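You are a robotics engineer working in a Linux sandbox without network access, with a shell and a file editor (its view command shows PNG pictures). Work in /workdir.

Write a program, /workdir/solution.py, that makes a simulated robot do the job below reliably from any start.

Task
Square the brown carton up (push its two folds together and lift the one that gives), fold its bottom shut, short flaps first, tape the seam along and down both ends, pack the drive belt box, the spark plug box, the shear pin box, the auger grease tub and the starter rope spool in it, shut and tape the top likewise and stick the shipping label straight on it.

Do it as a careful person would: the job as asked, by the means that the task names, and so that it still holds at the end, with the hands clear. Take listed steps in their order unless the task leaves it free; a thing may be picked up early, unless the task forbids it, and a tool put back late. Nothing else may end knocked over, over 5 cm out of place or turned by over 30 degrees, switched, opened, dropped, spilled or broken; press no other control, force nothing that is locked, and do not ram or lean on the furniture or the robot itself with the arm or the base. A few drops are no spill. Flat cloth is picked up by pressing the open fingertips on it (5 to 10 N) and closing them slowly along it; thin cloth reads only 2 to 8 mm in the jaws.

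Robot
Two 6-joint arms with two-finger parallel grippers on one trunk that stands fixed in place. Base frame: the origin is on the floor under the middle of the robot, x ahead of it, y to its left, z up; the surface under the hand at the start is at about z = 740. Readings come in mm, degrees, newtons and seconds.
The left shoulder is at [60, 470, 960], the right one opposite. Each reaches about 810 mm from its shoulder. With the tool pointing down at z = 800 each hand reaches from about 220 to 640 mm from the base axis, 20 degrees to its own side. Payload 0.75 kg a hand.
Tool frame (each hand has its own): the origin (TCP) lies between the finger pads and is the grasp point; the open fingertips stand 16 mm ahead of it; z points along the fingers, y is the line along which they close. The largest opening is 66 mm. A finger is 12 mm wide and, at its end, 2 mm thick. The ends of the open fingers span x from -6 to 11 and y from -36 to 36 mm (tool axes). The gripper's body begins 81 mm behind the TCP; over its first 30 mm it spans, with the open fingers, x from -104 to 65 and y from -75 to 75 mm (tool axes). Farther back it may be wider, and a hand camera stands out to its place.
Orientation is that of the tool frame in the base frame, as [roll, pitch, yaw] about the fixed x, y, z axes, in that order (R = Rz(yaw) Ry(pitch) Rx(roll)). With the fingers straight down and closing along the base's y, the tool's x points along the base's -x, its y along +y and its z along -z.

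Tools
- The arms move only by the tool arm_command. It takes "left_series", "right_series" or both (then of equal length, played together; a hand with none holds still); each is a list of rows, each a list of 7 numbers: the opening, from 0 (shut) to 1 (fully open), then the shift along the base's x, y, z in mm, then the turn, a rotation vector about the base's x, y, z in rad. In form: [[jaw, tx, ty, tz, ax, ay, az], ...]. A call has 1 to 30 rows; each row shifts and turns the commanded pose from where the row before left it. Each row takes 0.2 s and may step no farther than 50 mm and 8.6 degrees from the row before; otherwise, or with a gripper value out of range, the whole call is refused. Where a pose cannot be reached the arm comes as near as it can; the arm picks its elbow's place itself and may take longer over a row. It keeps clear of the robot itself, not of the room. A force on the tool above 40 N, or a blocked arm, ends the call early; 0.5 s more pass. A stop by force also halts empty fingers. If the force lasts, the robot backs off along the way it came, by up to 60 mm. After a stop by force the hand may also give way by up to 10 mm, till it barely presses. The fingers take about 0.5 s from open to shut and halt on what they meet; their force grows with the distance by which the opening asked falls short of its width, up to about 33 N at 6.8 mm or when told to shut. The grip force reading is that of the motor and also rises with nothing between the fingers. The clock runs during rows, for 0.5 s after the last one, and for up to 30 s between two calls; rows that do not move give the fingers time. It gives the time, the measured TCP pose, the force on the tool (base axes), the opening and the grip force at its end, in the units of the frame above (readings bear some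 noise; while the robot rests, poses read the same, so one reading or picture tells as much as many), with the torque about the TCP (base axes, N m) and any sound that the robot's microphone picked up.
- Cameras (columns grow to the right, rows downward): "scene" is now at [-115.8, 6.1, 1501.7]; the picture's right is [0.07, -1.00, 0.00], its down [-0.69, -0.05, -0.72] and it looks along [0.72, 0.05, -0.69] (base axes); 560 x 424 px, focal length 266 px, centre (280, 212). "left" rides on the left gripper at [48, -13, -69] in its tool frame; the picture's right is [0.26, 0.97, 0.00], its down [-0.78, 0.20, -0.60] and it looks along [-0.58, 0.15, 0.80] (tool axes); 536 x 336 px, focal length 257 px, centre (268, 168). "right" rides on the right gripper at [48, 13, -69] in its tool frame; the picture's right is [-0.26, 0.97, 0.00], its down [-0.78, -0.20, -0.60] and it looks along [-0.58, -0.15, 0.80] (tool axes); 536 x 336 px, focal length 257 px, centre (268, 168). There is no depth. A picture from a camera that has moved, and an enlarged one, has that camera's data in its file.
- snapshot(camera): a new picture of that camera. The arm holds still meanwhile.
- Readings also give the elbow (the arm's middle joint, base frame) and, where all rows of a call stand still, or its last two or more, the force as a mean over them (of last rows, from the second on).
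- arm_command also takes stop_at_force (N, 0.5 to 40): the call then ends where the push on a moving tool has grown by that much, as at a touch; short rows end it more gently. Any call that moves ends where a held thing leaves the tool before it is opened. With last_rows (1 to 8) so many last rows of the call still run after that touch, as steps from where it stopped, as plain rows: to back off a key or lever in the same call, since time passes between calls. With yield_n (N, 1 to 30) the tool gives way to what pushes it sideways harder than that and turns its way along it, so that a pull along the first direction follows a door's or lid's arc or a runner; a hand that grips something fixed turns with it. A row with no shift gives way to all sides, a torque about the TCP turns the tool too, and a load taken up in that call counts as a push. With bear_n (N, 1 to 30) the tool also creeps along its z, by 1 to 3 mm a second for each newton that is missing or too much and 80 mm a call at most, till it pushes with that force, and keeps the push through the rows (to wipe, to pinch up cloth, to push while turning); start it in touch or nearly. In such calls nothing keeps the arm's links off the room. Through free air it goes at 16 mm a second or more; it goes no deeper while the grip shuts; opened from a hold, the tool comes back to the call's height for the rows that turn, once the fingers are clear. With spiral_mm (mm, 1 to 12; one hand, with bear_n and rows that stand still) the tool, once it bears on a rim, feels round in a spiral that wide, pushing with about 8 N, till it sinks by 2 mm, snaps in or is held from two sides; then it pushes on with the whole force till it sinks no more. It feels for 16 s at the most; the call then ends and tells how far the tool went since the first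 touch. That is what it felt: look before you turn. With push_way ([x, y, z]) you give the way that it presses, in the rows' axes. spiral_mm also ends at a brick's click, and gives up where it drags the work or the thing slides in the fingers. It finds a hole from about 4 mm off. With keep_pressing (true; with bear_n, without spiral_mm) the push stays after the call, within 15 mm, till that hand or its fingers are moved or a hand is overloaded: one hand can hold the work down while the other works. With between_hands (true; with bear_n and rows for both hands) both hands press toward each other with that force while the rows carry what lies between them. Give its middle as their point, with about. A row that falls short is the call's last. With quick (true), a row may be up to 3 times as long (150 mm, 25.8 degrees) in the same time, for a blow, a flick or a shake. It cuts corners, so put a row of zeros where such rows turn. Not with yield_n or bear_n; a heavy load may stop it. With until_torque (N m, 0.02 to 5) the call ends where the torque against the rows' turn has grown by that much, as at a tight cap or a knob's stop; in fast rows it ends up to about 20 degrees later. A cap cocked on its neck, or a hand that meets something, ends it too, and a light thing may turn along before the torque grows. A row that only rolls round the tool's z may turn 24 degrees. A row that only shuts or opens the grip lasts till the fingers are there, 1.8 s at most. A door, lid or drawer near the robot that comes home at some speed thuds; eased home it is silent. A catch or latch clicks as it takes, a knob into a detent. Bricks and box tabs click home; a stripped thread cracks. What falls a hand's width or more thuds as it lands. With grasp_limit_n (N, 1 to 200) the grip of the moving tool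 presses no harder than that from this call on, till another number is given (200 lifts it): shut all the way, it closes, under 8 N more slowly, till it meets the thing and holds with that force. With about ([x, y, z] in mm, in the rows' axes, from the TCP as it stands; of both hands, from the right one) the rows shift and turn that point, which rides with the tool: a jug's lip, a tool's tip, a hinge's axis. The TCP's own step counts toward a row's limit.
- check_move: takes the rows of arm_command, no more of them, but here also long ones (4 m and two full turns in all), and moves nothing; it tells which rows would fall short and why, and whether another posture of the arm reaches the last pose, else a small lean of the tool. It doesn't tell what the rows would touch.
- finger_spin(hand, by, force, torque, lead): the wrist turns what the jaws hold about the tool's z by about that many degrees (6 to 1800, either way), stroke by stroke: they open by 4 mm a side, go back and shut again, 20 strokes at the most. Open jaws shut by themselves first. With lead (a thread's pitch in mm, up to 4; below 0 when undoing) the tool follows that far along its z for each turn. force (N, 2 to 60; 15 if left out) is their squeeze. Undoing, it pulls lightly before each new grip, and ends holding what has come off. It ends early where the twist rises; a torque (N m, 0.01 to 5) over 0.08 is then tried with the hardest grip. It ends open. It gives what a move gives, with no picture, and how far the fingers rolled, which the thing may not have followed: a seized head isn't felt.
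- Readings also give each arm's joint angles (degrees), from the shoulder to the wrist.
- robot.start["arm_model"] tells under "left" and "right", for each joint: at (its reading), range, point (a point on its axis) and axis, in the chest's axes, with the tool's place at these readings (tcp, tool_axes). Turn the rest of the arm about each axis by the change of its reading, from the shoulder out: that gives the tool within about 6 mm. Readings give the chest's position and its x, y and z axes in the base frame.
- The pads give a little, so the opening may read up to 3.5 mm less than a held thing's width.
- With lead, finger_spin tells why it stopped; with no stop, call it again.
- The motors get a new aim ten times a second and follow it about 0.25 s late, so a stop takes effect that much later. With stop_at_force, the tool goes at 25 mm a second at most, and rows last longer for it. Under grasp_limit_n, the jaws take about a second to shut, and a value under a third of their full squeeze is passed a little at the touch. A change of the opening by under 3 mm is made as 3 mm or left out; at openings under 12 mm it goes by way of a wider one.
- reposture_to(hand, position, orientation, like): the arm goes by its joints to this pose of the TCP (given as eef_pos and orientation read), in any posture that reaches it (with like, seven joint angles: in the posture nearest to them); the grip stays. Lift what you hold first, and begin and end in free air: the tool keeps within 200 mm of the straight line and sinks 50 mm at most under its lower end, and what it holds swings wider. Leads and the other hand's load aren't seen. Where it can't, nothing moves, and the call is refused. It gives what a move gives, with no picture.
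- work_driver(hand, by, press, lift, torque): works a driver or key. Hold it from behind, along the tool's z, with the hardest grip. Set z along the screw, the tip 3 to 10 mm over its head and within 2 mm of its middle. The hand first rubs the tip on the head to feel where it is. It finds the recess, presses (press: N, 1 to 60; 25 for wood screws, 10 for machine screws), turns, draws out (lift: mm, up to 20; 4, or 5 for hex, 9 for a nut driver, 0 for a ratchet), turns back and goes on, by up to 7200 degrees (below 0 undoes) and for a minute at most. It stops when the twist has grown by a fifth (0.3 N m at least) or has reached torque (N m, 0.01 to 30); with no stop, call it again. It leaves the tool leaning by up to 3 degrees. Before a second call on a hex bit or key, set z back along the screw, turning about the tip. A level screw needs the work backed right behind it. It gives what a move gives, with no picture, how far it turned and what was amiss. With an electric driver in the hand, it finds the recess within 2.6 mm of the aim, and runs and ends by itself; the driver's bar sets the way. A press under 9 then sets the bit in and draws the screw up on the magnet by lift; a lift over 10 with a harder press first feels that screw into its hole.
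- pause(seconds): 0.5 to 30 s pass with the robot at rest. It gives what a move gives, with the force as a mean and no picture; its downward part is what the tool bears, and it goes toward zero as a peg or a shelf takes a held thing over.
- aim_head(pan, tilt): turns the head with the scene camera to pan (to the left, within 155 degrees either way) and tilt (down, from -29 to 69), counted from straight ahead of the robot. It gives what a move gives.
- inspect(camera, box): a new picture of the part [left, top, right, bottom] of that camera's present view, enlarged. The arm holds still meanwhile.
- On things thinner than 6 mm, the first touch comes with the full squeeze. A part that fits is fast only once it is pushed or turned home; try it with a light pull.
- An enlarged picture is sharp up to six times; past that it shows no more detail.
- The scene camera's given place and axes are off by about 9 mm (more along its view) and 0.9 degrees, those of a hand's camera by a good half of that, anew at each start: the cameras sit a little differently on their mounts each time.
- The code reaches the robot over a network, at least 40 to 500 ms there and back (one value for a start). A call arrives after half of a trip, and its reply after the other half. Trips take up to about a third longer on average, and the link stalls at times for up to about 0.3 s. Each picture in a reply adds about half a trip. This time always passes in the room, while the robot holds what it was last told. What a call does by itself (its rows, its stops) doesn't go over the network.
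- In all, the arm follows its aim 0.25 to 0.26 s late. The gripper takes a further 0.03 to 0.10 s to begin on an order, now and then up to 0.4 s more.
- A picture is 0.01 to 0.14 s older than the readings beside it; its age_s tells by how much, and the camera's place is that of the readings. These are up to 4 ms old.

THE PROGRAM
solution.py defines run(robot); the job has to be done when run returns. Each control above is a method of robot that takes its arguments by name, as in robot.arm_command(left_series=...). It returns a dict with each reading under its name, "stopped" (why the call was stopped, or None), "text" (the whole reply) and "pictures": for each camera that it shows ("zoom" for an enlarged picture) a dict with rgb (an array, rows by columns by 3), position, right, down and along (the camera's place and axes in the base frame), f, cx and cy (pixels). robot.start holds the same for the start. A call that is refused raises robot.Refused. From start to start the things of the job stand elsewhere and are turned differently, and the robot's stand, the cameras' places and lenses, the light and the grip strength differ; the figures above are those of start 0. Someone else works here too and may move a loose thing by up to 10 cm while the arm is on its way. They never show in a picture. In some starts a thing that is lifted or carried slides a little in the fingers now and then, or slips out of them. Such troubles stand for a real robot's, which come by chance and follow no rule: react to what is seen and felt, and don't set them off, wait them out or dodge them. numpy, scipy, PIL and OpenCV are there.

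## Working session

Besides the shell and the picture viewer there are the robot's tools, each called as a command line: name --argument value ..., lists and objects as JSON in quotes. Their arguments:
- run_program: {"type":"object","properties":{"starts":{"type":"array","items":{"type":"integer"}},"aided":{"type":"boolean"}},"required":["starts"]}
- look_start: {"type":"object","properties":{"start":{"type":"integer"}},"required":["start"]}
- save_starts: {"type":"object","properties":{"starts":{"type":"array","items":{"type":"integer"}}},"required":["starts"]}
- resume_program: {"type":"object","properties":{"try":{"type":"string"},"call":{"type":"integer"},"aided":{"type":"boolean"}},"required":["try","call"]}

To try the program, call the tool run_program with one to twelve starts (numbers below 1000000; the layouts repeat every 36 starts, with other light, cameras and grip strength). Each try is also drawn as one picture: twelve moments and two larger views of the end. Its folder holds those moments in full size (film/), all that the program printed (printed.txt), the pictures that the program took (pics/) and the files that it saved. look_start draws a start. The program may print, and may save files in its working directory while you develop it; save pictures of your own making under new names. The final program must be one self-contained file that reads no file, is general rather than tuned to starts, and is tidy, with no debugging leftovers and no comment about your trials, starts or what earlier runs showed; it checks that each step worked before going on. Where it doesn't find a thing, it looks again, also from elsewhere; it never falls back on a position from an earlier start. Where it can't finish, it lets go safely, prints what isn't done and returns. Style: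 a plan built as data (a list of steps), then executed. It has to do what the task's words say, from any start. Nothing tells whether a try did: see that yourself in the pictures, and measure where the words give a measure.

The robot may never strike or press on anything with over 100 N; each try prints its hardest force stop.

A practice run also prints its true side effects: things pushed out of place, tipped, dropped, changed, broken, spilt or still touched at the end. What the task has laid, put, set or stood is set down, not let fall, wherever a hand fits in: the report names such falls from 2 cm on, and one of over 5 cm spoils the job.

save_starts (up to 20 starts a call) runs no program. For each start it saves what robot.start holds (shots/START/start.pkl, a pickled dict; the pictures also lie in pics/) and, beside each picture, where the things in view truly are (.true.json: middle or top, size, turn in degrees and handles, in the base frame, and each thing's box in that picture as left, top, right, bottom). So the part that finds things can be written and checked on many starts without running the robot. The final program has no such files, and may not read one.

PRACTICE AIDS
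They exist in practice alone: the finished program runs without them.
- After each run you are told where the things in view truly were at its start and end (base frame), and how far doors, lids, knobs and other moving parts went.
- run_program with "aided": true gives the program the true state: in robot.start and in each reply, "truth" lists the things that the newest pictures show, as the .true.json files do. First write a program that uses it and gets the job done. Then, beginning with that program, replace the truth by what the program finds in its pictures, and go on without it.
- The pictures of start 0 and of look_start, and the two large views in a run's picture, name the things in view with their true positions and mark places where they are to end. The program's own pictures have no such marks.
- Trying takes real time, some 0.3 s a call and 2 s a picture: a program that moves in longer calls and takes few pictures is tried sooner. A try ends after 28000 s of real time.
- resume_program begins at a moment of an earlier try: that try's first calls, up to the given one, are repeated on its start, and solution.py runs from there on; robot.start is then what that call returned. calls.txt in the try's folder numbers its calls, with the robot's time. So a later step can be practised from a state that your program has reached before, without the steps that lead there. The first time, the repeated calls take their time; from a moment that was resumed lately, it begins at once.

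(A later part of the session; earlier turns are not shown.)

```bash
cd /workdir; sed -n 1,380p s2/g_job.py
```

```text
# ---------------------------------------------------------------- the job

# Places (x, y, heading) where both arms can do their part.
FLAT_PLACE = (370, 45, 90)
FOLDING_PLACE = (348, -25, 136)
PACKING_PLACE = (345, 8, 136)
START_PLACE = (348, 95, 131)  # for the tape's start
FINISH_PLACE = (392, -62, 155)  # for the tape's finish
LABELLING_PLACE = (358, 20, 124)
TURNING_PLACE = (395, 70, 92)  # of the diagonal about which the carton is turned over

END = HALF[0] + ROLLER  # the roller's middle when it bears on an end wall
TOP = ROLLER + BOARD / 2
ON_HANDLE = tip_pose(vec(-196.5, 33.5, -16), axes(-Z, -Y))
GUN_LEVEL = vec(5, -20, 110, 0, 50, 0)  # a posture in which the gun's weight swings its handle firmly against the palm

# The roller's strokes: its middle (x, z) over the seam, how far the handle leans back, and its push (N) ahead and down.
STROKES = {
    'start': [(-END - 45, 20, 50, 0, 0), (-END - 15, -32, 57, 0, 0), (-END, -32, 57, 11, 0), (-END, -20, 57, 11, 0),
              (-END, -3, 57, 11, 0), (-END + 3, 30, 50, 0, 0), (-97, 34, 36, 0, 0), (-100, TOP, 32, 2, 9), (-50, TOP, 22, 2, 9),
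              (-4, TOP, 15, 2, 9), (-30, 50, 20, 0, 0), (-70, 90, 35, 0, 0)],
    'finish': [(-50, 70, 0, 0, 0), (-50, TOP + 5, 0, 0, 0), (-45, TOP, 0, 2, 9), (20, TOP, -5, 2, 9), (60, TOP, -20, 2, 9),
               (105, TOP, -34, 2, 9), (108, 36, -36, 0, 0), (END + 18, 30, -48, 0, 0), (END + 14, -2, -58, 0, 0),
               (END, -2, -58, -16, 0), (END, -30, -58, -20, 0), (END, -51, -58, -20, 0), (END + 20, -40, -50, 0, 0),
               (END + 25, 0, -35, 0, 0), (END + 25, 50, -25, 0, 0), (END - 10, 90, -20, 0, 0)]}
LABEL_PLACES = [level(0, y, 3, yaw) for y in (-30, 30) for yaw in (180, 0)]
PINCH = -42 * X  # where the fingertips hold the label
LABEL_TILTS = (20, 27, 14, 34)  # by which they bend its end up


def on_flap(carton, side, key, face, sway, edgewise):
    """Shut fingertips on a flap's outer (1) or inner (-1) face; the key is (flap angle, way from its crease, lean)."""
    angle, reach, lean = key
    along, out, _ = carton.wall(side).R.T
    point = carton.flap(side, angle) @ vec(0, face * (6 if edgewise else 3), reach)
    return tip_pose(point, turn(out, sway) @ axes(leaning(-out, lean), -along if edgewise else out))


def on_corner(carton, corner, depth, gap, lean):
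    """Open fingers astride one of the carton's upright edges, each on one wall."""
    out = carton.rim.R @ unit([*corner, 0])
    point = carton.rim @ vec(*(HALF * corner + [corner[1] * SHORT / 2 * cos(carton.shear), 0]), -depth)
    return tip_pose(point + out * (gap - OPENING / 2), axes(leaning(-out, lean), np.cross(Z, out)))


def both_rolls(cost, path):
    return [(cost, path), (cost, [pose.rolled() for pose in path])]


class Job(Eyes):
    """The steps of the job, and the checks that tell whether they are done."""

    def __init__(self, robot):
        super().__init__(robot)
        self.done = set()
        self.label = None  # where it sticks, in the frame of the carton's rim

    # -------------------------------------------- getting there and back

    def approach(self, choice, openings=None, watched=None):
        """Brings the hands to the starts of their chosen ways, makes sure that the work is still there, and gives the paths."""
        self.rig.travel({hand: way.postures[0] for hand, way in choice.items()}, self.obstacles(), openings)
        self.rig.settle({hand: way.path[0] for hand, way in choice.items()}, 3)
        shift = self.check_place(watched, next(iter(choice))) if watched else Pose(0 * Z)
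        return {hand: [shift @ pose for pose in way.path] for hand, way in choice.items()}

    def approach_to(self, thing, variants, openings, touched=None, enough=12.0):
        """Chooses how the hands will work on a thing, and approaches it."""
        openings = openings if isinstance(openings, dict) else dict.fromkeys(HANDS, openings)
        choice = self.rig.choose(variants, self.obstacles(thing), thing.blocks() if touched is None else touched, openings, enough)
        return self.approach(choice, openings, thing)

    def move_through(self, paths, part, **how):
        self.rig.move({hand: path[part] for hand, path in paths.items()}, **how)

    def stand_back_and_look(self, expected):
        self.carton = expected
        self.park()
        self.find_carton()

    def draw_back(self, hand):
        self.rig.arms[hand].aim = None
        if np.abs(self.rig.joints(hand) - HOME).max() > 5:
            pose = self.rig.pose(hand)
            with suppress(Stuck):
                self.rig.move({hand: [pose.backed(15).shifted(10 * Z), pose.backed(45).shifted(45 * Z)]})

    def recover(self):
        """Draws the hands back from a step that went wrong, and looks at everything anew."""
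        if self.holds_gun() and self.rig.width('right') < 10:
            self.gun.grip = None
            self.rig.arms['right'].unload()
        pinching = {hand: 30 for hand, arm in self.rig.arms.items() if arm.opening < 1 < self.rig.width(hand) and not len(arm.held)}
        if pinching:
            self.rig.grip(pinching)
        for hand in sorted(HANDS, reverse=True):
            self.draw_back(hand)
        self.park()
        if self.carton:
            self.find_carton()
            self.find_things()

    def let_go(self):
        """Puts the gun back, if the job ends with it in the hand, and takes the hands clear."""
        if self.holds_gun():
            self.put_gun_back()
        self.park()

    def calibrate(self):
        self.rig.travel(dict.fromkeys(HANDS, HOME), UNSEEN)
        self.cameras.calibrate()
        self.done.add('calibrated')

    def is_calibrated(self):
        return 'calibrated' in self.done

    def knows_the_bench(self):
        return all(thing.pose for thing in (self.gun, self.feeder, *self.goods))

    # -------------------------------------------- the goods

    def pick_ways(self, hand, good, grip):
        """Ways to take a good with a grip; a box that is met a little askew comes into line as the jaws shut."""
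        if good.is_round:
            stances = [(0, yaw, 0) for yaw in range(0, 360, 20)]
        else:
            stances = [(0.4 * abs(skew) + 0.025 * sway ** 2, yaw + skew, sway)
                       for yaw in (0, 180) for skew in (0, -12, 12, -24, 24) for sway in (0, -12, 12, -22, 22)]
        options = []
        for cost, yaw, sway in stances:
            down = level(*good.pose.p, good.pose.yaw + yaw) @ Pose(abs(sway) * 0.27 * Z, turn(X, sway)) @ grip
            options.append((cost, [down.backed(30).shifted(45 * Z), down.backed(35), down, down.shifted(55 * Z)]))
        return self.rig.ways(hand, options, self.obstacles(good), good.blocks(), self.opening_for(good), 10)

    @staticmethod
    def opening_for(good):
        return min(OPENING, good.size[1] + 30)

    @staticmethod
    def grip_on(good, lean):
        return tip_pose(vec(5 * sin(lean), 0, 9 + 6 * abs(sin(lean)) - good.size[2] / 2), axes(leaning(X, lean), Y))

    def plan_transfer(self, hand, good, targets, leans, into=None):
        """The best grip, way to pick and way to put, for taking a good to one of some (cost, pose) targets."""
        best = np.inf, None
        blocks, touched, rise = self.obstacles(good, into), into.blocks() if into else [], 185 if into else 60
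        for lean in leans:
            grip = self.grip_on(good, lean)
            picks = self.pick_ways(hand, good, grip)
            if not picks or picks[0].score + 0.1 * abs(lean) - 10 > best[0]:
                continue
            options = [(cost, [(target @ grip).shifted(rise * Z), target @ grip]) for cost, target in targets]
            puts = self.rig.ways(hand, options, blocks, touched, good.size[1] + 10, 10)
            if puts and picks[0].score + puts[0].score + 0.1 * abs(lean) < best[0]:
                best = picks[0].score + puts[0].score + 0.1 * abs(lean), (grip, picks[0], puts[0])
        return best[1]

    def transfer(self, hand, good, grip, pick, put):
        """Takes a good from one place to another; if it cannot be set down there, it goes back to where it lay."""
        rig, arm = self.rig, self.rig.arms[hand]
        _, near, down, lifted = self.approach({hand: pick}, {hand: self.opening_for(good)}, good)[hand]
        rig.move({hand: near})
        rig.settle({hand: near})
        rig.move({hand: down}, step=12)
        rig.grip({hand: 0})
        if not good.size[1] - 7 < rig.width(hand) < good.size[1] + 9:
            rig.grip({hand: self.opening_for(good)})
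            raise Stuck(f'the jaws have missed the {good.name}')
        good.pose, arm.held = None, np.c_[grip.inv() @ good.outline(), np.full(len(good.outline()), 2)]
        try:
            rig.move({hand: lifted}, step=15)
            self.set_down(hand, good, grip, put)
        except Stuck:
            if len(arm.held):
                self.draw_back(hand)
                self.set_down(hand, good, grip, pick._replace(path=[lifted, down], postures=pick.postures[::-1]))
            raise

    def set_down(self, hand, good, grip, way):
        rig, arm = self.rig, self.rig.arms[hand]
        above, down = self.approach({hand: way})[hand]
        rig.settle({hand: above}, 1.5)
        if rig.width(hand) < good.size[1] - 9:
            arm.unload()
            raise Stuck(f'the {good.name} has slipped out')
        rig.move({hand: down.shifted(15 * Z)}, step=15)
        rig.move({hand: down}, step=6, rest=1)
        rig.grip({hand: min(OPENING, good.size[1] + 10)})
        good.pose = down @ grip.inv()
        arm.unload()
        rig.move({hand: above}, step=15)

    def is_at_hand(self, good):
        """Whether a good lies clear of the work on the carton, where the left hand can take it for packing."""
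        return ((good.pose @ good.outline())[:, 1].min() > 315
                and all(self.pick_ways('left', good, self.grip_on(good, lean)) for lean in (-21, 0)))

    def goods_are_at_hand(self):
        return all(good.pose and self.is_at_hand(good) for good in self.goods)

    def spots_for(self, good, hand, spots, z):
        """Poses for a good on free spots, lying along the arm's reach, with costs that favour room around it."""
        others, targets = self.obstacles(good, self.carton), []
        for x, y, cost in spots:
            pose = level(x, y, z + good.size[2] / 2 + 1, azimuth(vec(x, y, 0) - SHOULDER[hand]))
            room = min(block.distance(pose @ good.outline()).min() for block in others)
            if room > 20:
                targets += [(cost + 0.4 * max(0, 50 - room), stance) for stance in (pose, pose.rolled())]
        return sorted(targets, key=lambda target: target[0])[:16]

    def put_a_good_aside(self):
        """Moves one good to the left of the bench; one that is too far off goes first onto the flat carton."""
        if not self.knows_the_bench():
            self.find_things()
        waiting = [good for good in self.goods if not self.is_at_hand(good)]
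        aside = [(x, y, 0.04 * (545 - y) + 0.02 * abs(x - 430)) for x, y in grid(range(290, 600, 15), (360, 385, 430, 455, 480, 520, 545))]
        halfway = [(x, y, 0.03 * abs(y - 40)) for x, y in grid(range(280, 440, 25), range(-50, 100, 25))
                   if self.carton.blocks()[0].distance(vec(x, y, TABLE + 5) + 50 * grid((-1, 1), (-1, 1), [0])).max() < 0]
        moves = [('left', good, aside, TABLE) for good in sorted(waiting, key=lambda good: -good.pose.p[1])]
        moves += [('right', good, halfway, FLAT_TOP) for good in waiting if good.pose.p[0] > 470]
        for hand, good, spots, z in moves:
            plan = self.plan_transfer(hand, good, self.spots_for(good, hand, spots, z), (0, -20, 20, -35, 35, -50, 50, -62, 62))
            if plan:
                self.transfer(hand, good, *plan)
                self.park(hand)
                return self.find_things()
        if waiting:
            raise Stuck('no good can be reached')

    def is_packed(self, index):
        return self.goods[index].packed

    def pack(self, index):
        good, rim = self.goods[index], self.carton.rim
        self.find(good)
        if good.packed:
            return
        x, y = good.slot
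        sway = 16 * np.sign(y)
        low = Pose(0 * Z, turn(X, sway)) @ good.outline()
        slot = rim @ Pose([x, y, FLOOR + 2 - low[:, 2].min() - rim.p[2]], turn(X, sway))
        plan = self.plan_transfer('left', good, [(0, slot), (0, slot.rolled())], (0, -8, 8, -15, 15, -21, 21, -27, 27), self.carton)
        if plan is None:
            raise Stuck(f'there is no way to pack the {good.name}')
        self.transfer('left', good, *plan)
        self.stand_back_and_look(self.carton)
        good.packed = self.shows_in_carton(good)

    # -------------------------------------------- setting the carton up

    def is_at(self, place, within=12):
        x, y, yaw = place
        return length(self.carton.middle[:2] - [x, y]) < within and abs(wrap(self.carton.rim.yaw - yaw)) < within / 3

    def lies_to_hand(self):
        return self.is_at(FLAT_PLACE, 20)

    def drag_flat_carton(self):
        """Both hands press on the flat carton and draw it to its place, or as far toward it as they can."""
        start, goal = level(*self.carton.middle[:2], FLAT_TOP, self.carton.rim.yaw), level(*FLAT_PLACE[:2], FLAT_TOP, FLAT_PLACE[2])
        others, outline = self.obstacles(self.carton)[1:], grid(np.linspace(-187, 187, 9), np.linspace(-127, 127, 7), [-5])
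        variants = []
        for share, lead in itertools.product((1, 0.6, 0.3), (1, 2.5, 0.4)):
            steps = [Pose(start.toward(goal, t ** (1 / lead) * share).p, start.toward(goal, t ** lead * share).R)
                     for t in np.linspace(0, 1, 6)]
            room = [min(block.distance(step @ outline).min() for block in others) for step in steps]
            if min(room) < min(8, room[0] - 2):
                continue
            variant = {hand: [] for hand in HANDS}
            for (hand, side), lean, closing in itertools.product(zip(HANDS, (1, -1)), (15, 30), (X, Y)):
                spot = steps[3].R.T @ vec(-25, 85 * side, 0)
                path = [tip_pose(step @ spot, axes(leaning(-side * Y, lean), closing)) for step in steps]
                variant[hand] += both_rolls(30 * (1 - share) + 0.1 * lean, [path[0].shifted(40 * Z), *path, path[-1].shifted(40 * Z)])
            variants.append(variant)
        paths = self.approach_to(self.carton, variants, 0)
        down = dict.fromkeys(HANDS, -12 * Z)
        self.move_through(paths, 1, step=10)
        self.rig.press(down)
        self.move_through(paths, slice(2, -1), step=8, push=down)
        self.move_through(paths, -1, step=10)
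        end = paths['left'][-2].p + paths['right'][-2].p - paths['left'][1].p - paths['right'][1].p
        turned = azimuth(paths['left'][-2].p - paths['right'][-2].p) - azimuth(paths['left'][1].p - paths['right'][1].p)
        middle = (paths['left'][1].p + paths['right'][1].p) / 2
        self.stand_back_and_look(self.carton.at(self.carton.rim.turned(Z, turned, middle).shifted(end / 2)))

    def is_squared(self):
        return 62 < self.carton.shear < 110

    def square_up(self):
        """The left hand backs one fold; the right pushes the other toward it and lifts it, past square, as card springs back."""
        rig, u, shear = self.rig, self.carton.rim.R[:, 0], self.carton.shear
        backed_fold = vec(*self.carton.middle[:2], TABLE) + (LONG + SHORT * cos(shear)) / 2 * u

        def backing(point, lean):
            return tip_pose(point, axes(leaning(-u, lean), u))

        def hooking(point, lean):
            R = axes(leaning(u, lean), u)
            return tip_pose(point + OPENING / 2 * R[:, 1], R)

        free_fold = backed_fold - (LONG + SHORT * cos(shear)) * u + SHORT * (sin(shear) - sin(2)) * Z
        beside = {'left': backing(backed_fold + 11 * u, 25), 'right': hooking(free_fold - 16 * u, 13)}
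        above = (40 + SHORT * sin(shear)) * Z
        self.approach_to(self.carton, [{h: [(0, [p.shifted(above), p])] for h, p in beside.items()}], {'left': 0, 'right': OPENING})
        rig.move(beside, step=12)
        rig.press(dict.fromkeys(HANDS, -4 * Z), 2)
        rig.move({'right': rig.pose('right').shifted(8 * Z)}, rest=2)
        rig.move({'right': rig.pose('right').shifted(22 * u)}, step=6, push={'left': -3 * Z - 8 * u, 'right': 8 * u})
        back, hook = rig.tip('left'), rig.pose('right') @ vec(0, -OPENING / 2, TIP)

        def slide(angle):
            return -np.interp(angle, [50, 86], [0, 100]) * u

        def lifted(angle):
            point = hook + SHORT * (u * (cos(shear) - cos(angle)) + Z * (sin(angle) - sin(shear))) + slide(angle)
            return hooking(point, np.interp(angle, [12, 90], [13, 25]))

        for angle, force in ((6, 14), (11, 24), (22, 10), (35, 7), (50, 5), (68, 5), (86, 5)):
            if angle > shear:
                diagonal = unit(u * (LONG + SHORT * cos(angle)) - Z * SHORT * sin(angle))
                backer = backing(back + slide(angle) + np.interp(angle, [35, 86], [0, 10]) * Z, np.interp(angle, [35, 75], [25, 36]))
                rig.move({'left': backer, 'right': lifted(angle)}, step=8, rest=4 * (force > 20),
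                         push={'left': -force * (diagonal @ u) * u, 'right': force * diagonal})
        rig.press({'right': 4 * u - 14 * Z}, 2)
        rig.move({'left': [rig.pose('left').shifted(70 * u + 30 * Z), rig.pose('left').shifted(130 * u + 170 * Z)]})
        for angle in (95, 105, 120, 135):
            rig.move({'right': lifted(angle)}, step=8, push={'right': 4 * u * (angle < 110) - 14 * Z})
        rig.wait(1)
        rig.move({'right': [lifted(angle) for angle in (120, 105, 90, 78)]}, step=12, push={'right': NO_FORCE})
        rig.move({'right': rig.pose('right').shifted(-20 * u + 50 * Z)})
        self.stand_back_and_look(Carton.lying(backed_fold + slide(86) - (LONG + SHORT * cos(85)) / 2 * u, azimuth(u), 85))

    def stands(self):
        return self.carton.stands

    def stand_up(self):
        """The right hand takes the upper bottom flap and tips the carton onto its open top flaps."""
        rig, carton = self.rig, self.carton
        start = carton.pose
        u, _, out = start.R.T
        crease = carton.flap(3, carton.flaps[3])
        options = []
        for slant, half_turn in itertools.product((35, 25, 45), (180, 0)):
            grip = tip_pose(crease @ (56 * Z), axes(-out * cos(slant) + u * sin(slant), Z))
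            bent = grip.turned(u, 10, crease.p).turned(u, 10)
            goal = level(*FOLDING_PLACE[:2], ON_FLAPS - WALL / 2, FOLDING_PLACE[2] + half_turn)
            swing = wrap(goal.yaw - start.yaw)
            stations = [Pose([*(start.p + share * (goal.p - start.p))[:2], TABLE + z], turn(Z, part * swing) @ turn(u, tilt) @ start.R)
                        for tilt, part, z, share in ((20, 0, 125, 0), (45, 0.1, 170, 0), (70, 0.45, 185, 0.4), (90, 1, 170, 1))]
            carried = [station @ start.inv() @ grip for station in (*stations, goal)]
            options += both_rolls(0.2 * abs(slant - 35), [bent.backed(45).shifted(40 * Z), bent.backed(45), bent, *carried, carried[-1].backed(50)])
        path = self.approach_to(self.carton, [{'right': options}], 56, touched=[])['right']
        rig.move({'right': path[1]})
        rig.settle({'right': path[1]})
        rig.move({'right': path[2]}, step=15)
        rig.grip({'right': 0})
        if not 0.8 < rig.width('right') < 8:
            rig.grip({'right': 56})
            raise Stuck('the jaws have missed the flap')
        rig.move({'right': path[3:-2]}, step=20)
        rig.move({'right': path[-2]}, step=10, push={'right': -3 * Z})
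        rig.grip({'right': 40})
        rig.move({'right': path[-1]})
        self.stand_back_and_look(carton.at(level(*FOLDING_PLACE[:2], ON_FLAPS, FOLDING_PLACE[2])))

    def slide_to(self, place, _within):
        goal = level(*place[:2], self.carton.rim.p[2], place[2])
        if np.abs(self.carton.flaps[list(SHORT_SIDES)]).max() < 20:
            self.lead_by_flap(goal)
        else:
            self.push_by_corners(goal)

    def lead_by_flap(self, goal):
        """One hand pinches a standing short flap and leads the carton over the bench."""
        rig, carton = self.rig, self.carton
        variants = []
        for hand, side, share in itertools.product(HANDS, SHORT_SIDES, (1, 0.5)):
            flaps = [carton.at(carton.rim.toward(goal, t)).flap(side, carton.flaps[side]) for t in np.linspace(0, share, 7)]
```

```bash
cd /workdir; sed -n 381,720p s2/g_job.py; cat s2/h_plan.py
```

```text
            options = []
            for lean in (0, -20, 20):
                path = [flap @ tip_pose(45 * Z, axes(leaning(X, lean), Y)) for flap in flaps]
                options += both_rolls(30 * (1 - share) + 0.2 * abs(lean), [path[0].shifted(60 * Z), *path, path[-1].shifted(60 * Z)])
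            variants.append({hand: options})
        (hand, path), = self.approach_to(carton, variants, 50).items()
        rig.move({hand: path[1]}, step=15)
        rig.grip({hand: 0})
        rig.move({hand: path[2:-1]}, step=15)
        rig.settle({hand: path[-2]})
        rig.grip({hand: 30})
        rig.move({hand: path[-1]})
        self.stand_back_and_look(carton.at(path[-2] @ path[1].inv() @ carton.rim))

    def push_by_corners(self, goal):
        """Both hands take two opposite corners between their fingers; with the gun in the right, the left pushes one alone."""
        carton, alone = self.carton, self.holds_gun()
        depth = 65 if carton.rim.p[2] > UPRIGHT + 30 else 45
        shift, spin = goal.p - carton.rim.p, np.radians(wrap(goal.yaw - carton.rim.yaw))
        variants = []
        for share, corner in itertools.product((1, 0.6), grid((-1, 1), (-1, 1))):
            steps = [carton.at(carton.rim.toward(goal, t)) for t in np.linspace(0, share, 5)]
            lever = steps[2].rim.R @ vec(*(HALF * corner), 0)
            wobble = alone * abs(np.cross(lever, shift)[2] - 105 ** 2 * spin) / (length(shift) + 1)
            if lever @ (shift if alone else -Y) > 0 or wobble > 70:
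                continue
            variants.append({hand: [option for lean in (45, 33, 22, 58) for option in both_rolls(
                25 * (1 - share) + 0.1 * abs(lean - 45) + 0.3 * wobble,
                [on_corner(carton, own, depth - 50, 55, lean), on_corner(carton, own, depth, 25, lean),
                 *(on_corner(step, own, depth, 0, lean) for step in steps),
                 on_corner(steps[-1], own, depth, 25, lean), on_corner(steps[-1], own, depth - 50, 55, lean)])]
                for hand, own in zip(HANDS, [corner] if alone else [corner, -corner])})
        paths = self.approach_to(carton, variants, OPENING, touched=[])
        self.move_through(paths, 1, step=20)
        self.rig.settle({hand: path[1] for hand, path in paths.items()})
        self.move_through(paths, slice(2, -2), step=10)
        self.move_through(paths, slice(-2, None), step=20)
        self.stand_back_and_look(carton.at(paths['left'][-3] @ paths['left'][2].inv() @ carton.rim))

    def is_upright(self):
        return self.carton.stands and self.carton.rim.p[2] < UPRIGHT + 15

    def turn_over(self):
        """Both hands clamp two opposite corners and roll the carton about the diagonal between them."""
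        rig, carton, depth = self.rig, self.carton, 82
        start = carton.rim @ level(0, 0, -depth, -azimuth(HALF))
        end = level(*TURNING_PLACE[:2], UPRIGHT - WALL + depth + 1, TURNING_PLACE[2])
        top = Pose([*end.p[:2], TABLE + 200], end.R)
        keys = [(start.shifted(70 * Z), 0, 40, 60), (start, 0, 40, 25), (start, 0, 40, 0), (start.shifted(40 * Z), 0, 40, 0), (top, 0, 30, 0)]
        keys += [(top, roll, 0, 0) for roll in range(0, 181, 30)]
        keys += [(end.shifted(40 * Z), 180, -28, 0), (end, 180, -28, 0), (end.shifted(15 * Z), 180, -28, 40), (end.shifted(120 * Z), 180, -28, 70)]
        signs = {'left': 1, 'right': -1}

        def clamp(hand, way, frame, roll, tilt, gap):
            out, tilt = signs[hand] * X, min(tilt, 22) if hand == 'left' else tilt
            grip = tip_pose(signs[hand] * vec(length(HALF) - 31 + gap, 11.7, 0), axes(leaning(-out, 90 - tilt), np.cross(out, Z)))
            return frame @ Pose(0 * Z, turn(X, way * roll)) @ grip

        variants = [{hand: [(0, [clamp(hand, way, *key) for key in keys])] for hand in HANDS} for way in (1, -1)]
        paths = self.approach_to(self.carton, variants, OPENING, touched=[])
        self.move_through(paths, 1, step=20)
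        rig.settle({hand: path[1] for hand, path in paths.items()})
        self.move_through(paths, 2, step=8)

        def carry(i, deeper, **how):
            inward = {hand: -signs[hand] * keys[i][0].R[:, 0] for hand in HANDS}
            rig.move({h: paths[h][i].shifted(deeper * inward[h]) for h in HANDS}, push={h: 12 * inward[h] for h in HANDS}, **how)
            return np.mean([(rig.pose(h).p - paths[h][i].p) @ inward[h] for h in HANDS])

        deeper = 0
        for _ in range(3):
            before, deeper = deeper, carry(2, deeper, rest=3)
            if deeper - before < 1.5:
                break
        if deeper > 16:
            raise Stuck('the hands find no hold on the corners')
        for i in range(3, len(keys) - 2):
            carry(i, deeper, step=14)
        self.move_through(paths, -2, step=8)
        self.move_through(paths, -1)
        turned = carton.at(end @ Pose(0 * Z, turn(X, 180)) @ start.inv() @ carton.rim).from_other_end()
        self.stand_back_and_look(turned.at(level(*turned.rim.p[:2], UPRIGHT, turned.rim.yaw)).facing_left())

    # -------------------------------------------- the flaps

    def reach_for_flaps(self, sides, keys, face, edgewise):
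        """Brings each hand to one of two opposite flaps, and gives their paths through the keys that lie ahead of them."""
        carton = self.carton
        carton.shear = 90
        first = face * min(face * carton.flaps[list(sides)])
        keys = [(first - face * 18, 108, keys[0][2]), (first - face * 18, 60, keys[0][2]),
                *itertools.dropwhile(lambda key: face * key[0] < face * first, keys)]
        variant = {hand: [option for sway in (0, -5, 5, -10, 10, -20, 20) for option in both_rolls(
            0.2 * abs(sway), [on_flap(carton, side, key, face, sway, edgewise) for key in keys])[:2 - edgewise]]
            for hand, side in zip(HANDS, sides)}
        return self.approach_to(carton, [variant], 0, carton.panels(without=sides)), [face * key[0] for key in keys]

    def bend_flaps(self, sides, keys, face, edgewise, hold, rest):
        """Leads two flaps through some keys and holds them at the farthest for some seconds, so that their creases set."""
        paths, angles = self.reach_for_flaps(sides, keys, face, edgewise)
        farthest = np.argmax(angles) + 1
        self.carton.flaps[list(sides)] = rest
        self.move_through(paths, slice(1, farthest), step=12)
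        self.rig.wait(hold)
        self.move_through(paths, slice(farthest, None), step=15)
        self.stand_back_and_look(self.carton)

    def long_flaps_are_spread(self):
        return self.carton.flaps[list(LONG_SIDES)].max() < -9

    def spread_long_flaps(self):
        """Makes room between them for the gripper."""
        keys = [(-10, 55, 25), (-25, 52, 25), (-45, 50, 25), (-20, 60, 25), (-10, 110, 25)]
        self.bend_flaps((3, 1), keys, -1, True, 3, -17)

    def short_flaps_are_in(self):
        return self.carton.flaps[list(SHORT_SIDES)].min() > 33

    def fold_short_flaps_in(self):
        """Between the long flaps, still standing, they wedge the walls square."""
        keys = [(0, 60, 15), (30, 58, 15), (60, 58, 15), (90, 52, 15), (100, 47, 15), (60, 55, 22), (15, 105, 22)]
        self.bend_flaps(SHORT_SIDES, keys, 1, False, 1, 50)

    def short_flaps_stay_down(self):
        return self.carton.flaps[list(SHORT_SIDES)].min() > 76

    def crease_short_flaps(self):
        """Bends them well past level, so that they stay down and the long flaps can pass over their edges."""
        keys = [(0, 60, 15), (35, 58, 15), (70, 55, 15), (100, 55, 15), (120, 55, 8), (135, 55, 3), (149, 55, 0),
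                (130, 50, 5), (90, 45, 15), (20, 100, 15)]
        self.bend_flaps(SHORT_SIDES, keys, 1, True, 9, 87)

    def long_flaps_are_folded(self):
        return self.carton.flaps[list(LONG_SIDES)].min() > 38

    def fold_long_flaps(self):
        keys = [(0, 55, 45), (15, 55, 45), (30, 55, 45), (45, 52, 45), (60, 50, 45), (75, 48, 42), (94, 48, 42), (40, 60, 45), (10, 110, 45)]
        self.bend_flaps((3, 1), keys, 1, False, 5, 53)

    # -------------------------------------------- the tape

    def holds_gun(self):
        return self.gun.grip is not None

    def has_left_gun(self):
        return self.gun.grip is None

    @staticmethod
    def drooping(grip, angles):
        """The tool's way while the gun's head rests on the bench and its handle swings in the jaws."""
        return [grip.shifted(190 * (grip.R[:, 0] * (1 - cos(angle)) + Z * sin(angle))) for angle in angles]

    def take_gun(self):
        rig, arm = self.rig, self.rig.arms['right']
        self.find(self.gun)
        options = []
        for skew in (0, -4, 4, -8, 8, -12, 12, -16, 16):
            grip = (self.gun.pose @ ON_HANDLE).turned(Z, skew)
            options.append((0.5 * abs(skew), [grip.shifted(80 * Z), grip, *self.drooping(grip, (10, 20, 30, 40, 50))]))
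        path = self.approach_to(self.gun, [{'right': options}], 50, enough=6)['right']
        rig.move({'right': path[1]}, step=15)
        rig.settle({'right': path[1]}, 1.5)
        rig.grip({'right': 0})
        if not 14 < rig.width('right') < 28:
            rig.grip({'right': 50})
            raise Stuck('the jaws have missed the handle')
        self.gun.pose, self.gun.taken_at, self.gun.grip = None, path[1], GUN_GRIP
        arm.load, arm.held = 4.5, placed(GUN_GRIP.inv(), GUN_BALLS)
        rig.move({'right': [*path[2:], path[-1].shifted(90 * Z)]}, step=20)
        rig.travel({'right': GUN_LEVEL}, self.obstacles())
        rig.wait(1)
        self.park('right')
        self.find_gun_in_hand()

    def put_gun_back(self):
        rig, arm, grip = self.rig, self.rig.arms['right'], self.gun.taken_at
        arc = self.drooping(grip, (55, 40, 30, 20, 10, 0))
        rig.travel({'right': inverse('right', arc[0].shifted(80 * Z), 1)}, self.obstacles())
        rig.move({'right': arc[:4]}, step=15)
        arm.load = 2.0
        rig.move({'right': arc[4:]}, step=10)
        rig.grip({'right': 50})
        self.gun.pose, self.gun.grip = grip @ ON_HANDLE.inv(), None
        arm.unload()
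        rig.move({'right': grip.shifted(110 * Z)})
        self.park('right')
        self.find(self.gun)

    def rolling(self, x, z, lean):
        """The tool's pose for the roller's middle at (x, z) over the seam; the handle leans back by so much."""
        gun = Pose([x, -2, z], np.column_stack([-Z, -X, Y]) @ turn(Z, -lean))
        return self.carton.rim @ gun @ self.gun.grip

    def roll(self, poses, stroke):
        """Takes the gun through a stroke, steering its roller back where a push bends it off; counts the rips heard on a wall."""
        rig, grip, along = self.rig, self.gun.grip, self.carton.rim.R[:, 0]
        drift, rips = 0 * Z, 0
        for gun, (*_, ahead, down) in zip(poses, stroke):
            if not ahead:
                rig.move({'right': gun @ grip}, step=12)
                drift = 0 * Z
                continue
            rig.sounds = ''
            rig.move({'right': gun.shifted(-drift) @ grip}, step=5, push={'right': ahead * along - down * Z}, rest=1)
            normal, miss = Z if down else along, (rig.pose('right') @ grip.inv()).p - gun.p
            drift = drift + 0.6 * (miss - normal * (miss @ normal))
            rips += 0 if down else rig.sounds.count('rip')
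        return rips

    def is_taped(self, part):
        return part in self.carton.taped

    def tape(self, part):
        """The left hand holds the carton down while the right rolls on the tape's start or its finish."""
        if not self.holds_gun():
            self.take_gun()
        self.find_gun_in_hand()
        rig, carton, rim, stroke = self.rig, self.carton, self.carton.rim, STROKES[part]
        if part == 'start':
            holds = [(0.2 * abs(lean - 30), [rim @ tip_pose(vec(45, 0, z), axes(leaning(-X, lean), Y)) for z in (85, 3)])
                     for lean in (30, 20, 40)]
        else:
            holds = [(0.1 * abs(lean - 50), [(rim @ tip_pose(vec(-30, -55, z), axes(leaning(heading(way), lean), heading(way + 90)))).backed(back)
                                             for z, back in ((45, 50), (20, 0), (4, 0))])
                     for lean in (50, 38, 62) for way in (145, 125, 105, 90)]
        rolls = [(0.5 * abs(more), [self.rolling(x, z, lean + more) for x, z, lean, *_ in stroke]) for more in (0, -4, 4, -8, 8)]
        openings = {'left': OPENING if part == 'start' else 0, 'right': 0}
        choice = rig.choose([{'left': [option for hold in holds for option in both_rolls(*hold)], 'right': rolls}],
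                            self.obstacles(carton), carton.panels(without=range(4)), openings, 10)
        hold = self.approach({'left': choice['left']}, openings, carton)['left']
        rig.move({'left': hold[1:]}, step=10)
        rig.bear_down('left', 28)
        carton.flaps[:] = 90
        strokes = [pose @ self.gun.grip.inv() for pose in self.approach({'right': choice['right']})['right']]
        self.find_gun_in_hand()
        rips_on_wall = self.roll(strokes, stroke)
        self.park('right')
        rig.move({'left': hold[-2::-1]}, step=15)
        self.stand_back_and_look(carton)
        if not self.tape_lies(part) or part == 'start' and rips_on_wall < 2:
            raise Stuck('the tape has not taken all along')
        self.carton.taped.append(part)
        self.carton.flaps[:] = 90

    # -------------------------------------------- the label

    def laying(self, grip):
        """Ways to set the hanging end of a label on the top, let the rest down after it and draw the fingers out."""
        def hinged(tool, angle, back=0, up=0):
            return tool.shifted(vec(99 * (1 - cos(angle)) - back, 0, 99 * sin(angle) + up))

        keys = [(36, 0, 40), (36,), (25,), (14,), (4,), (4, 0, 5), (4, 30, 5), (4, 60, 50)]
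        return [(0.3 * abs(tilt - 20), [self.carton.rim @ place @ hinged(grip.turned(Y, tilt, PINCH), *key) for key in keys])
                for place in LABEL_PLACES for tilt in LABEL_TILTS]

    def peeling(self):
        """Ways to peel the label off, by (skew, roll) of the fingers in its plane, that let it be laid where the carton stands."""
        options, blocks, panels = [], self.obstacles(self.carton), self.carton.blocks()
        for skew, roll in itertools.product((0, -12, 12, -24, 24), (0, 180)):
            grip = tip_pose(PINCH, axes(heading(skew), Z)).rolled(roll)
            lays = self.rig.ways('right', self.laying(grip), blocks, panels, 0, 12)
            for tilt in LABEL_TILTS if lays and lays[0].margin > 5 else ():
                path = [grip.turned(Y, tilt, PINCH).shifted(vec(x, 0, z)) for x, z in ((-43, 50), (-38, 3), (0, 0), (-3, 15), (-18, 110))]
                options.append((0.3 * abs(tilt - 20) + 0.3 * abs(skew) + lays[0].score, [self.feeder.pose @ pose for pose in path]))
        return options

    def can_be_labelled(self, *place):
        ways = self.rig.ways('right', self.peeling(), self.obstacles(self.feeder), self.feeder.blocks(), 24, 12)
        return bool(ways) and ways[0].score < -10 or self.is_at(*place)

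    def holds_label(self):
        return self.feeder.grip is not None

    def take_label(self):
        """Pinches the end that stands out from the feeder, and peels the label off."""
        rig = self.rig
        self.find(self.feeder)
        path = self.approach_to(self.feeder, [{'right': self.peeling()}], 24)['right']
        rig.move({'right': path[1]}, step=15)
        rig.settle({'right': path[1]})
        rig.move({'right': path[2]}, step=8)
        rig.grip({'right': 0})
        rig.move({'right': path[3]}, step=5)
        rig.move({'right': path[4]}, step=10)
        if self.label_waits('right'):
            raise Stuck('the jaws have missed the label')
        grip = self.feeder.pose.inv() @ path[2]
        self.feeder.grip = grip.turned(Y, -np.degrees(np.arctan(grip.R[0, 1] / grip.R[2, 1])), PINCH)
        rig.arms['right'].held = placed(self.feeder.grip.inv(), grid([40], (-35, 0, 35), (-50, 0), [8]))

    def show_label(self):
        """Lets the label hang straight down before the scene camera, to see how it sits in the jaws."""
        grip, options = self.feeder.grip, []
        for x, y in grid((300, 340, 380), (-240, -280, -200)):
            facing = heading(azimuth(self.cameras.scene.place.p - vec(x, y, 0)))
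            hanging = Pose([x, y, TABLE + 150], np.column_stack([-Z, np.cross(Z, facing), facing]))
            options.append((0.02 * abs(x - 300) + 0.02 * abs(y + 240), [hanging @ grip]))
        self.approach(self.rig.choose([{'right': options}], self.obstacles(), [], {'right': 0}))
        self.find_label_in_hand()

    def label_is_on(self):
        return self.label is not None

    def lay_label(self):
        rig = self.rig
        self.show_label()
        path = self.approach_to(self.carton, [{'right': self.laying(self.feeder.grip)}], 0)['right']
        rig.move({'right': path[1:5]}, step=6)
        rig.arms['right'].unload()
        rig.move({'right': path[5]}, jaws={'right': 12}, rest=4)
        rig.move({'right': path[6]}, step=5)
        rig.move({'right': path[7]}, step=10)
        self.stand_back_and_look(self.carton)
        self.label = self.find_label()

    def label_is_pressed(self):
        return 'label pressed' in self.done and abs(wrap(self.label.yaw, 180)) < 10

    def press_label(self):
        """Dabs the label down all over, from its middle outward."""
        label, dabs = self.carton.rim @ self.label, (0, 22, 44, -22, -44)
        variants = [{hand: [option for lean in (0, -15, 15, -30, 30) for option in both_rolls(0.2 * abs(lean), [
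            label @ tip_pose(vec(x, 0, z), axes(leaning(X, lean), Y)) for x, z in ((0, 50), *((x, 0) for x in dabs), (dabs[-1], 50))])]}
            for hand in HANDS]
        (hand, path), = self.approach_to(self.carton, variants, 44).items()
        for pose in path[1:-1]:
            self.rig.move({hand: pose.shifted(8 * Z)}, step=15)
            self.rig.move({hand: pose}, step=4, push={hand: -9 * Z}, rest=3)
            self.rig.move({hand: pose.shifted(8 * Z)}, step=4)
        self.rig.move({hand: path[-1]})
        self.stand_back_and_look(self.carton)
        if self.find_label() is None:
            raise Stuck('the label has come off')
        self.done.add('label pressed')


# ---------------------------------------------------------------- the plan

Step = namedtuple('Step', 'title do is_done arguments tries', defaults=((), 3))


def slide(purpose, place, within):
    return Step(f'slide the carton into reach {purpose}', Job.slide_to, Job.is_at, (place, within), 5)


def spread(end):
    return Step(f'spread the long {end} flaps', Job.spread_long_flaps, Job.long_flaps_are_spread)


def shut(end):
    return [Step(f'fold the short {end} flaps down', Job.crease_short_flaps, Job.short_flaps_stay_down),
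            Step(f'fold the long {end} flaps', Job.fold_long_flaps, Job.long_flaps_are_folded)]


def tape(end):
    return [slide(f'to start taping its {end}', START_PLACE, 12),
            Step('take the tape gun', Job.take_gun, Job.holds_gun),
            Step(f'tape the {end} from one end', Job.tape, Job.is_taped, ('start',)),
            slide(f'to finish taping its {end}', FINISH_PLACE, 24),
            Step(f'tape the {end} to the other end', Job.tape, Job.is_taped, ('finish',)),
            Step('put the tape gun back', Job.put_gun_back, Job.has_left_gun)]


PLAN = [Step('calibrate the arms and cameras', Job.calibrate, Job.is_calibrated),
        Step('look over the bench', Job.find_everything, Job.knows_the_bench),
        Step('make room for the carton', Job.put_a_good_aside, Job.goods_are_at_hand, tries=14),
        Step('draw the flat carton into reach', Job.drag_flat_carton, Job.lies_to_hand, tries=6),
        Step('square the carton up', Job.square_up, Job.is_squared),
        Step('stand it bottom up', Job.stand_up, Job.stands),
        slide('to fold its bottom', FOLDING_PLACE, 16),
        Step('fold the short bottom flaps in', Job.fold_short_flaps_in, Job.short_flaps_are_in),
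        spread('bottom'),
        *shut('bottom'),
        *tape('bottom'),
        Step('turn the carton over', Job.turn_over, Job.is_upright),
        slide('to pack it', PACKING_PLACE, 14),
        spread('top'),
        *(Step(f'pack the {name}', Job.pack, Job.is_packed, (i,), 4) for i, (name, *_) in enumerate(GOODS)),
        *shut('top'),
        *tape('top'),
        Step('slide the carton into reach to label it', Job.slide_to, Job.can_be_labelled, (LABELLING_PLACE, 15), 5),
        Step('take the label', Job.take_label, Job.holds_label),
        Step('lay the label on the carton', Job.lay_label, Job.label_is_on),
        Step('press the label on', Job.press_label, Job.label_is_pressed)]


def attempt(title, action, *arguments):
    """Tells whether an action went through without trouble."""
    try:
        action(*arguments)
    except Stuck as trouble:
        print(f'Trouble as I {title}: {trouble}.')
        return False
    return True


def carry_out(job, step):
    """Tries a step until its check holds; tells whether it does."""
    for _ in range(step.tries):
        if step.is_done(job, *step.arguments):
            return True
        if not attempt(step.title, step.do, job, *step.arguments):
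            attempt('draw back', job.recover)
    return step.is_done(job, *step.arguments)


def run(robot):
    job = Job(robot)
    for i, step in enumerate(PLAN):
        if not carry_out(job, step):
            attempt('let go', job.let_go)
            print('Not done:', '; '.join(step.title for step in PLAN[i:]))
            return
    print('The carton is packed, taped and labelled.')
```

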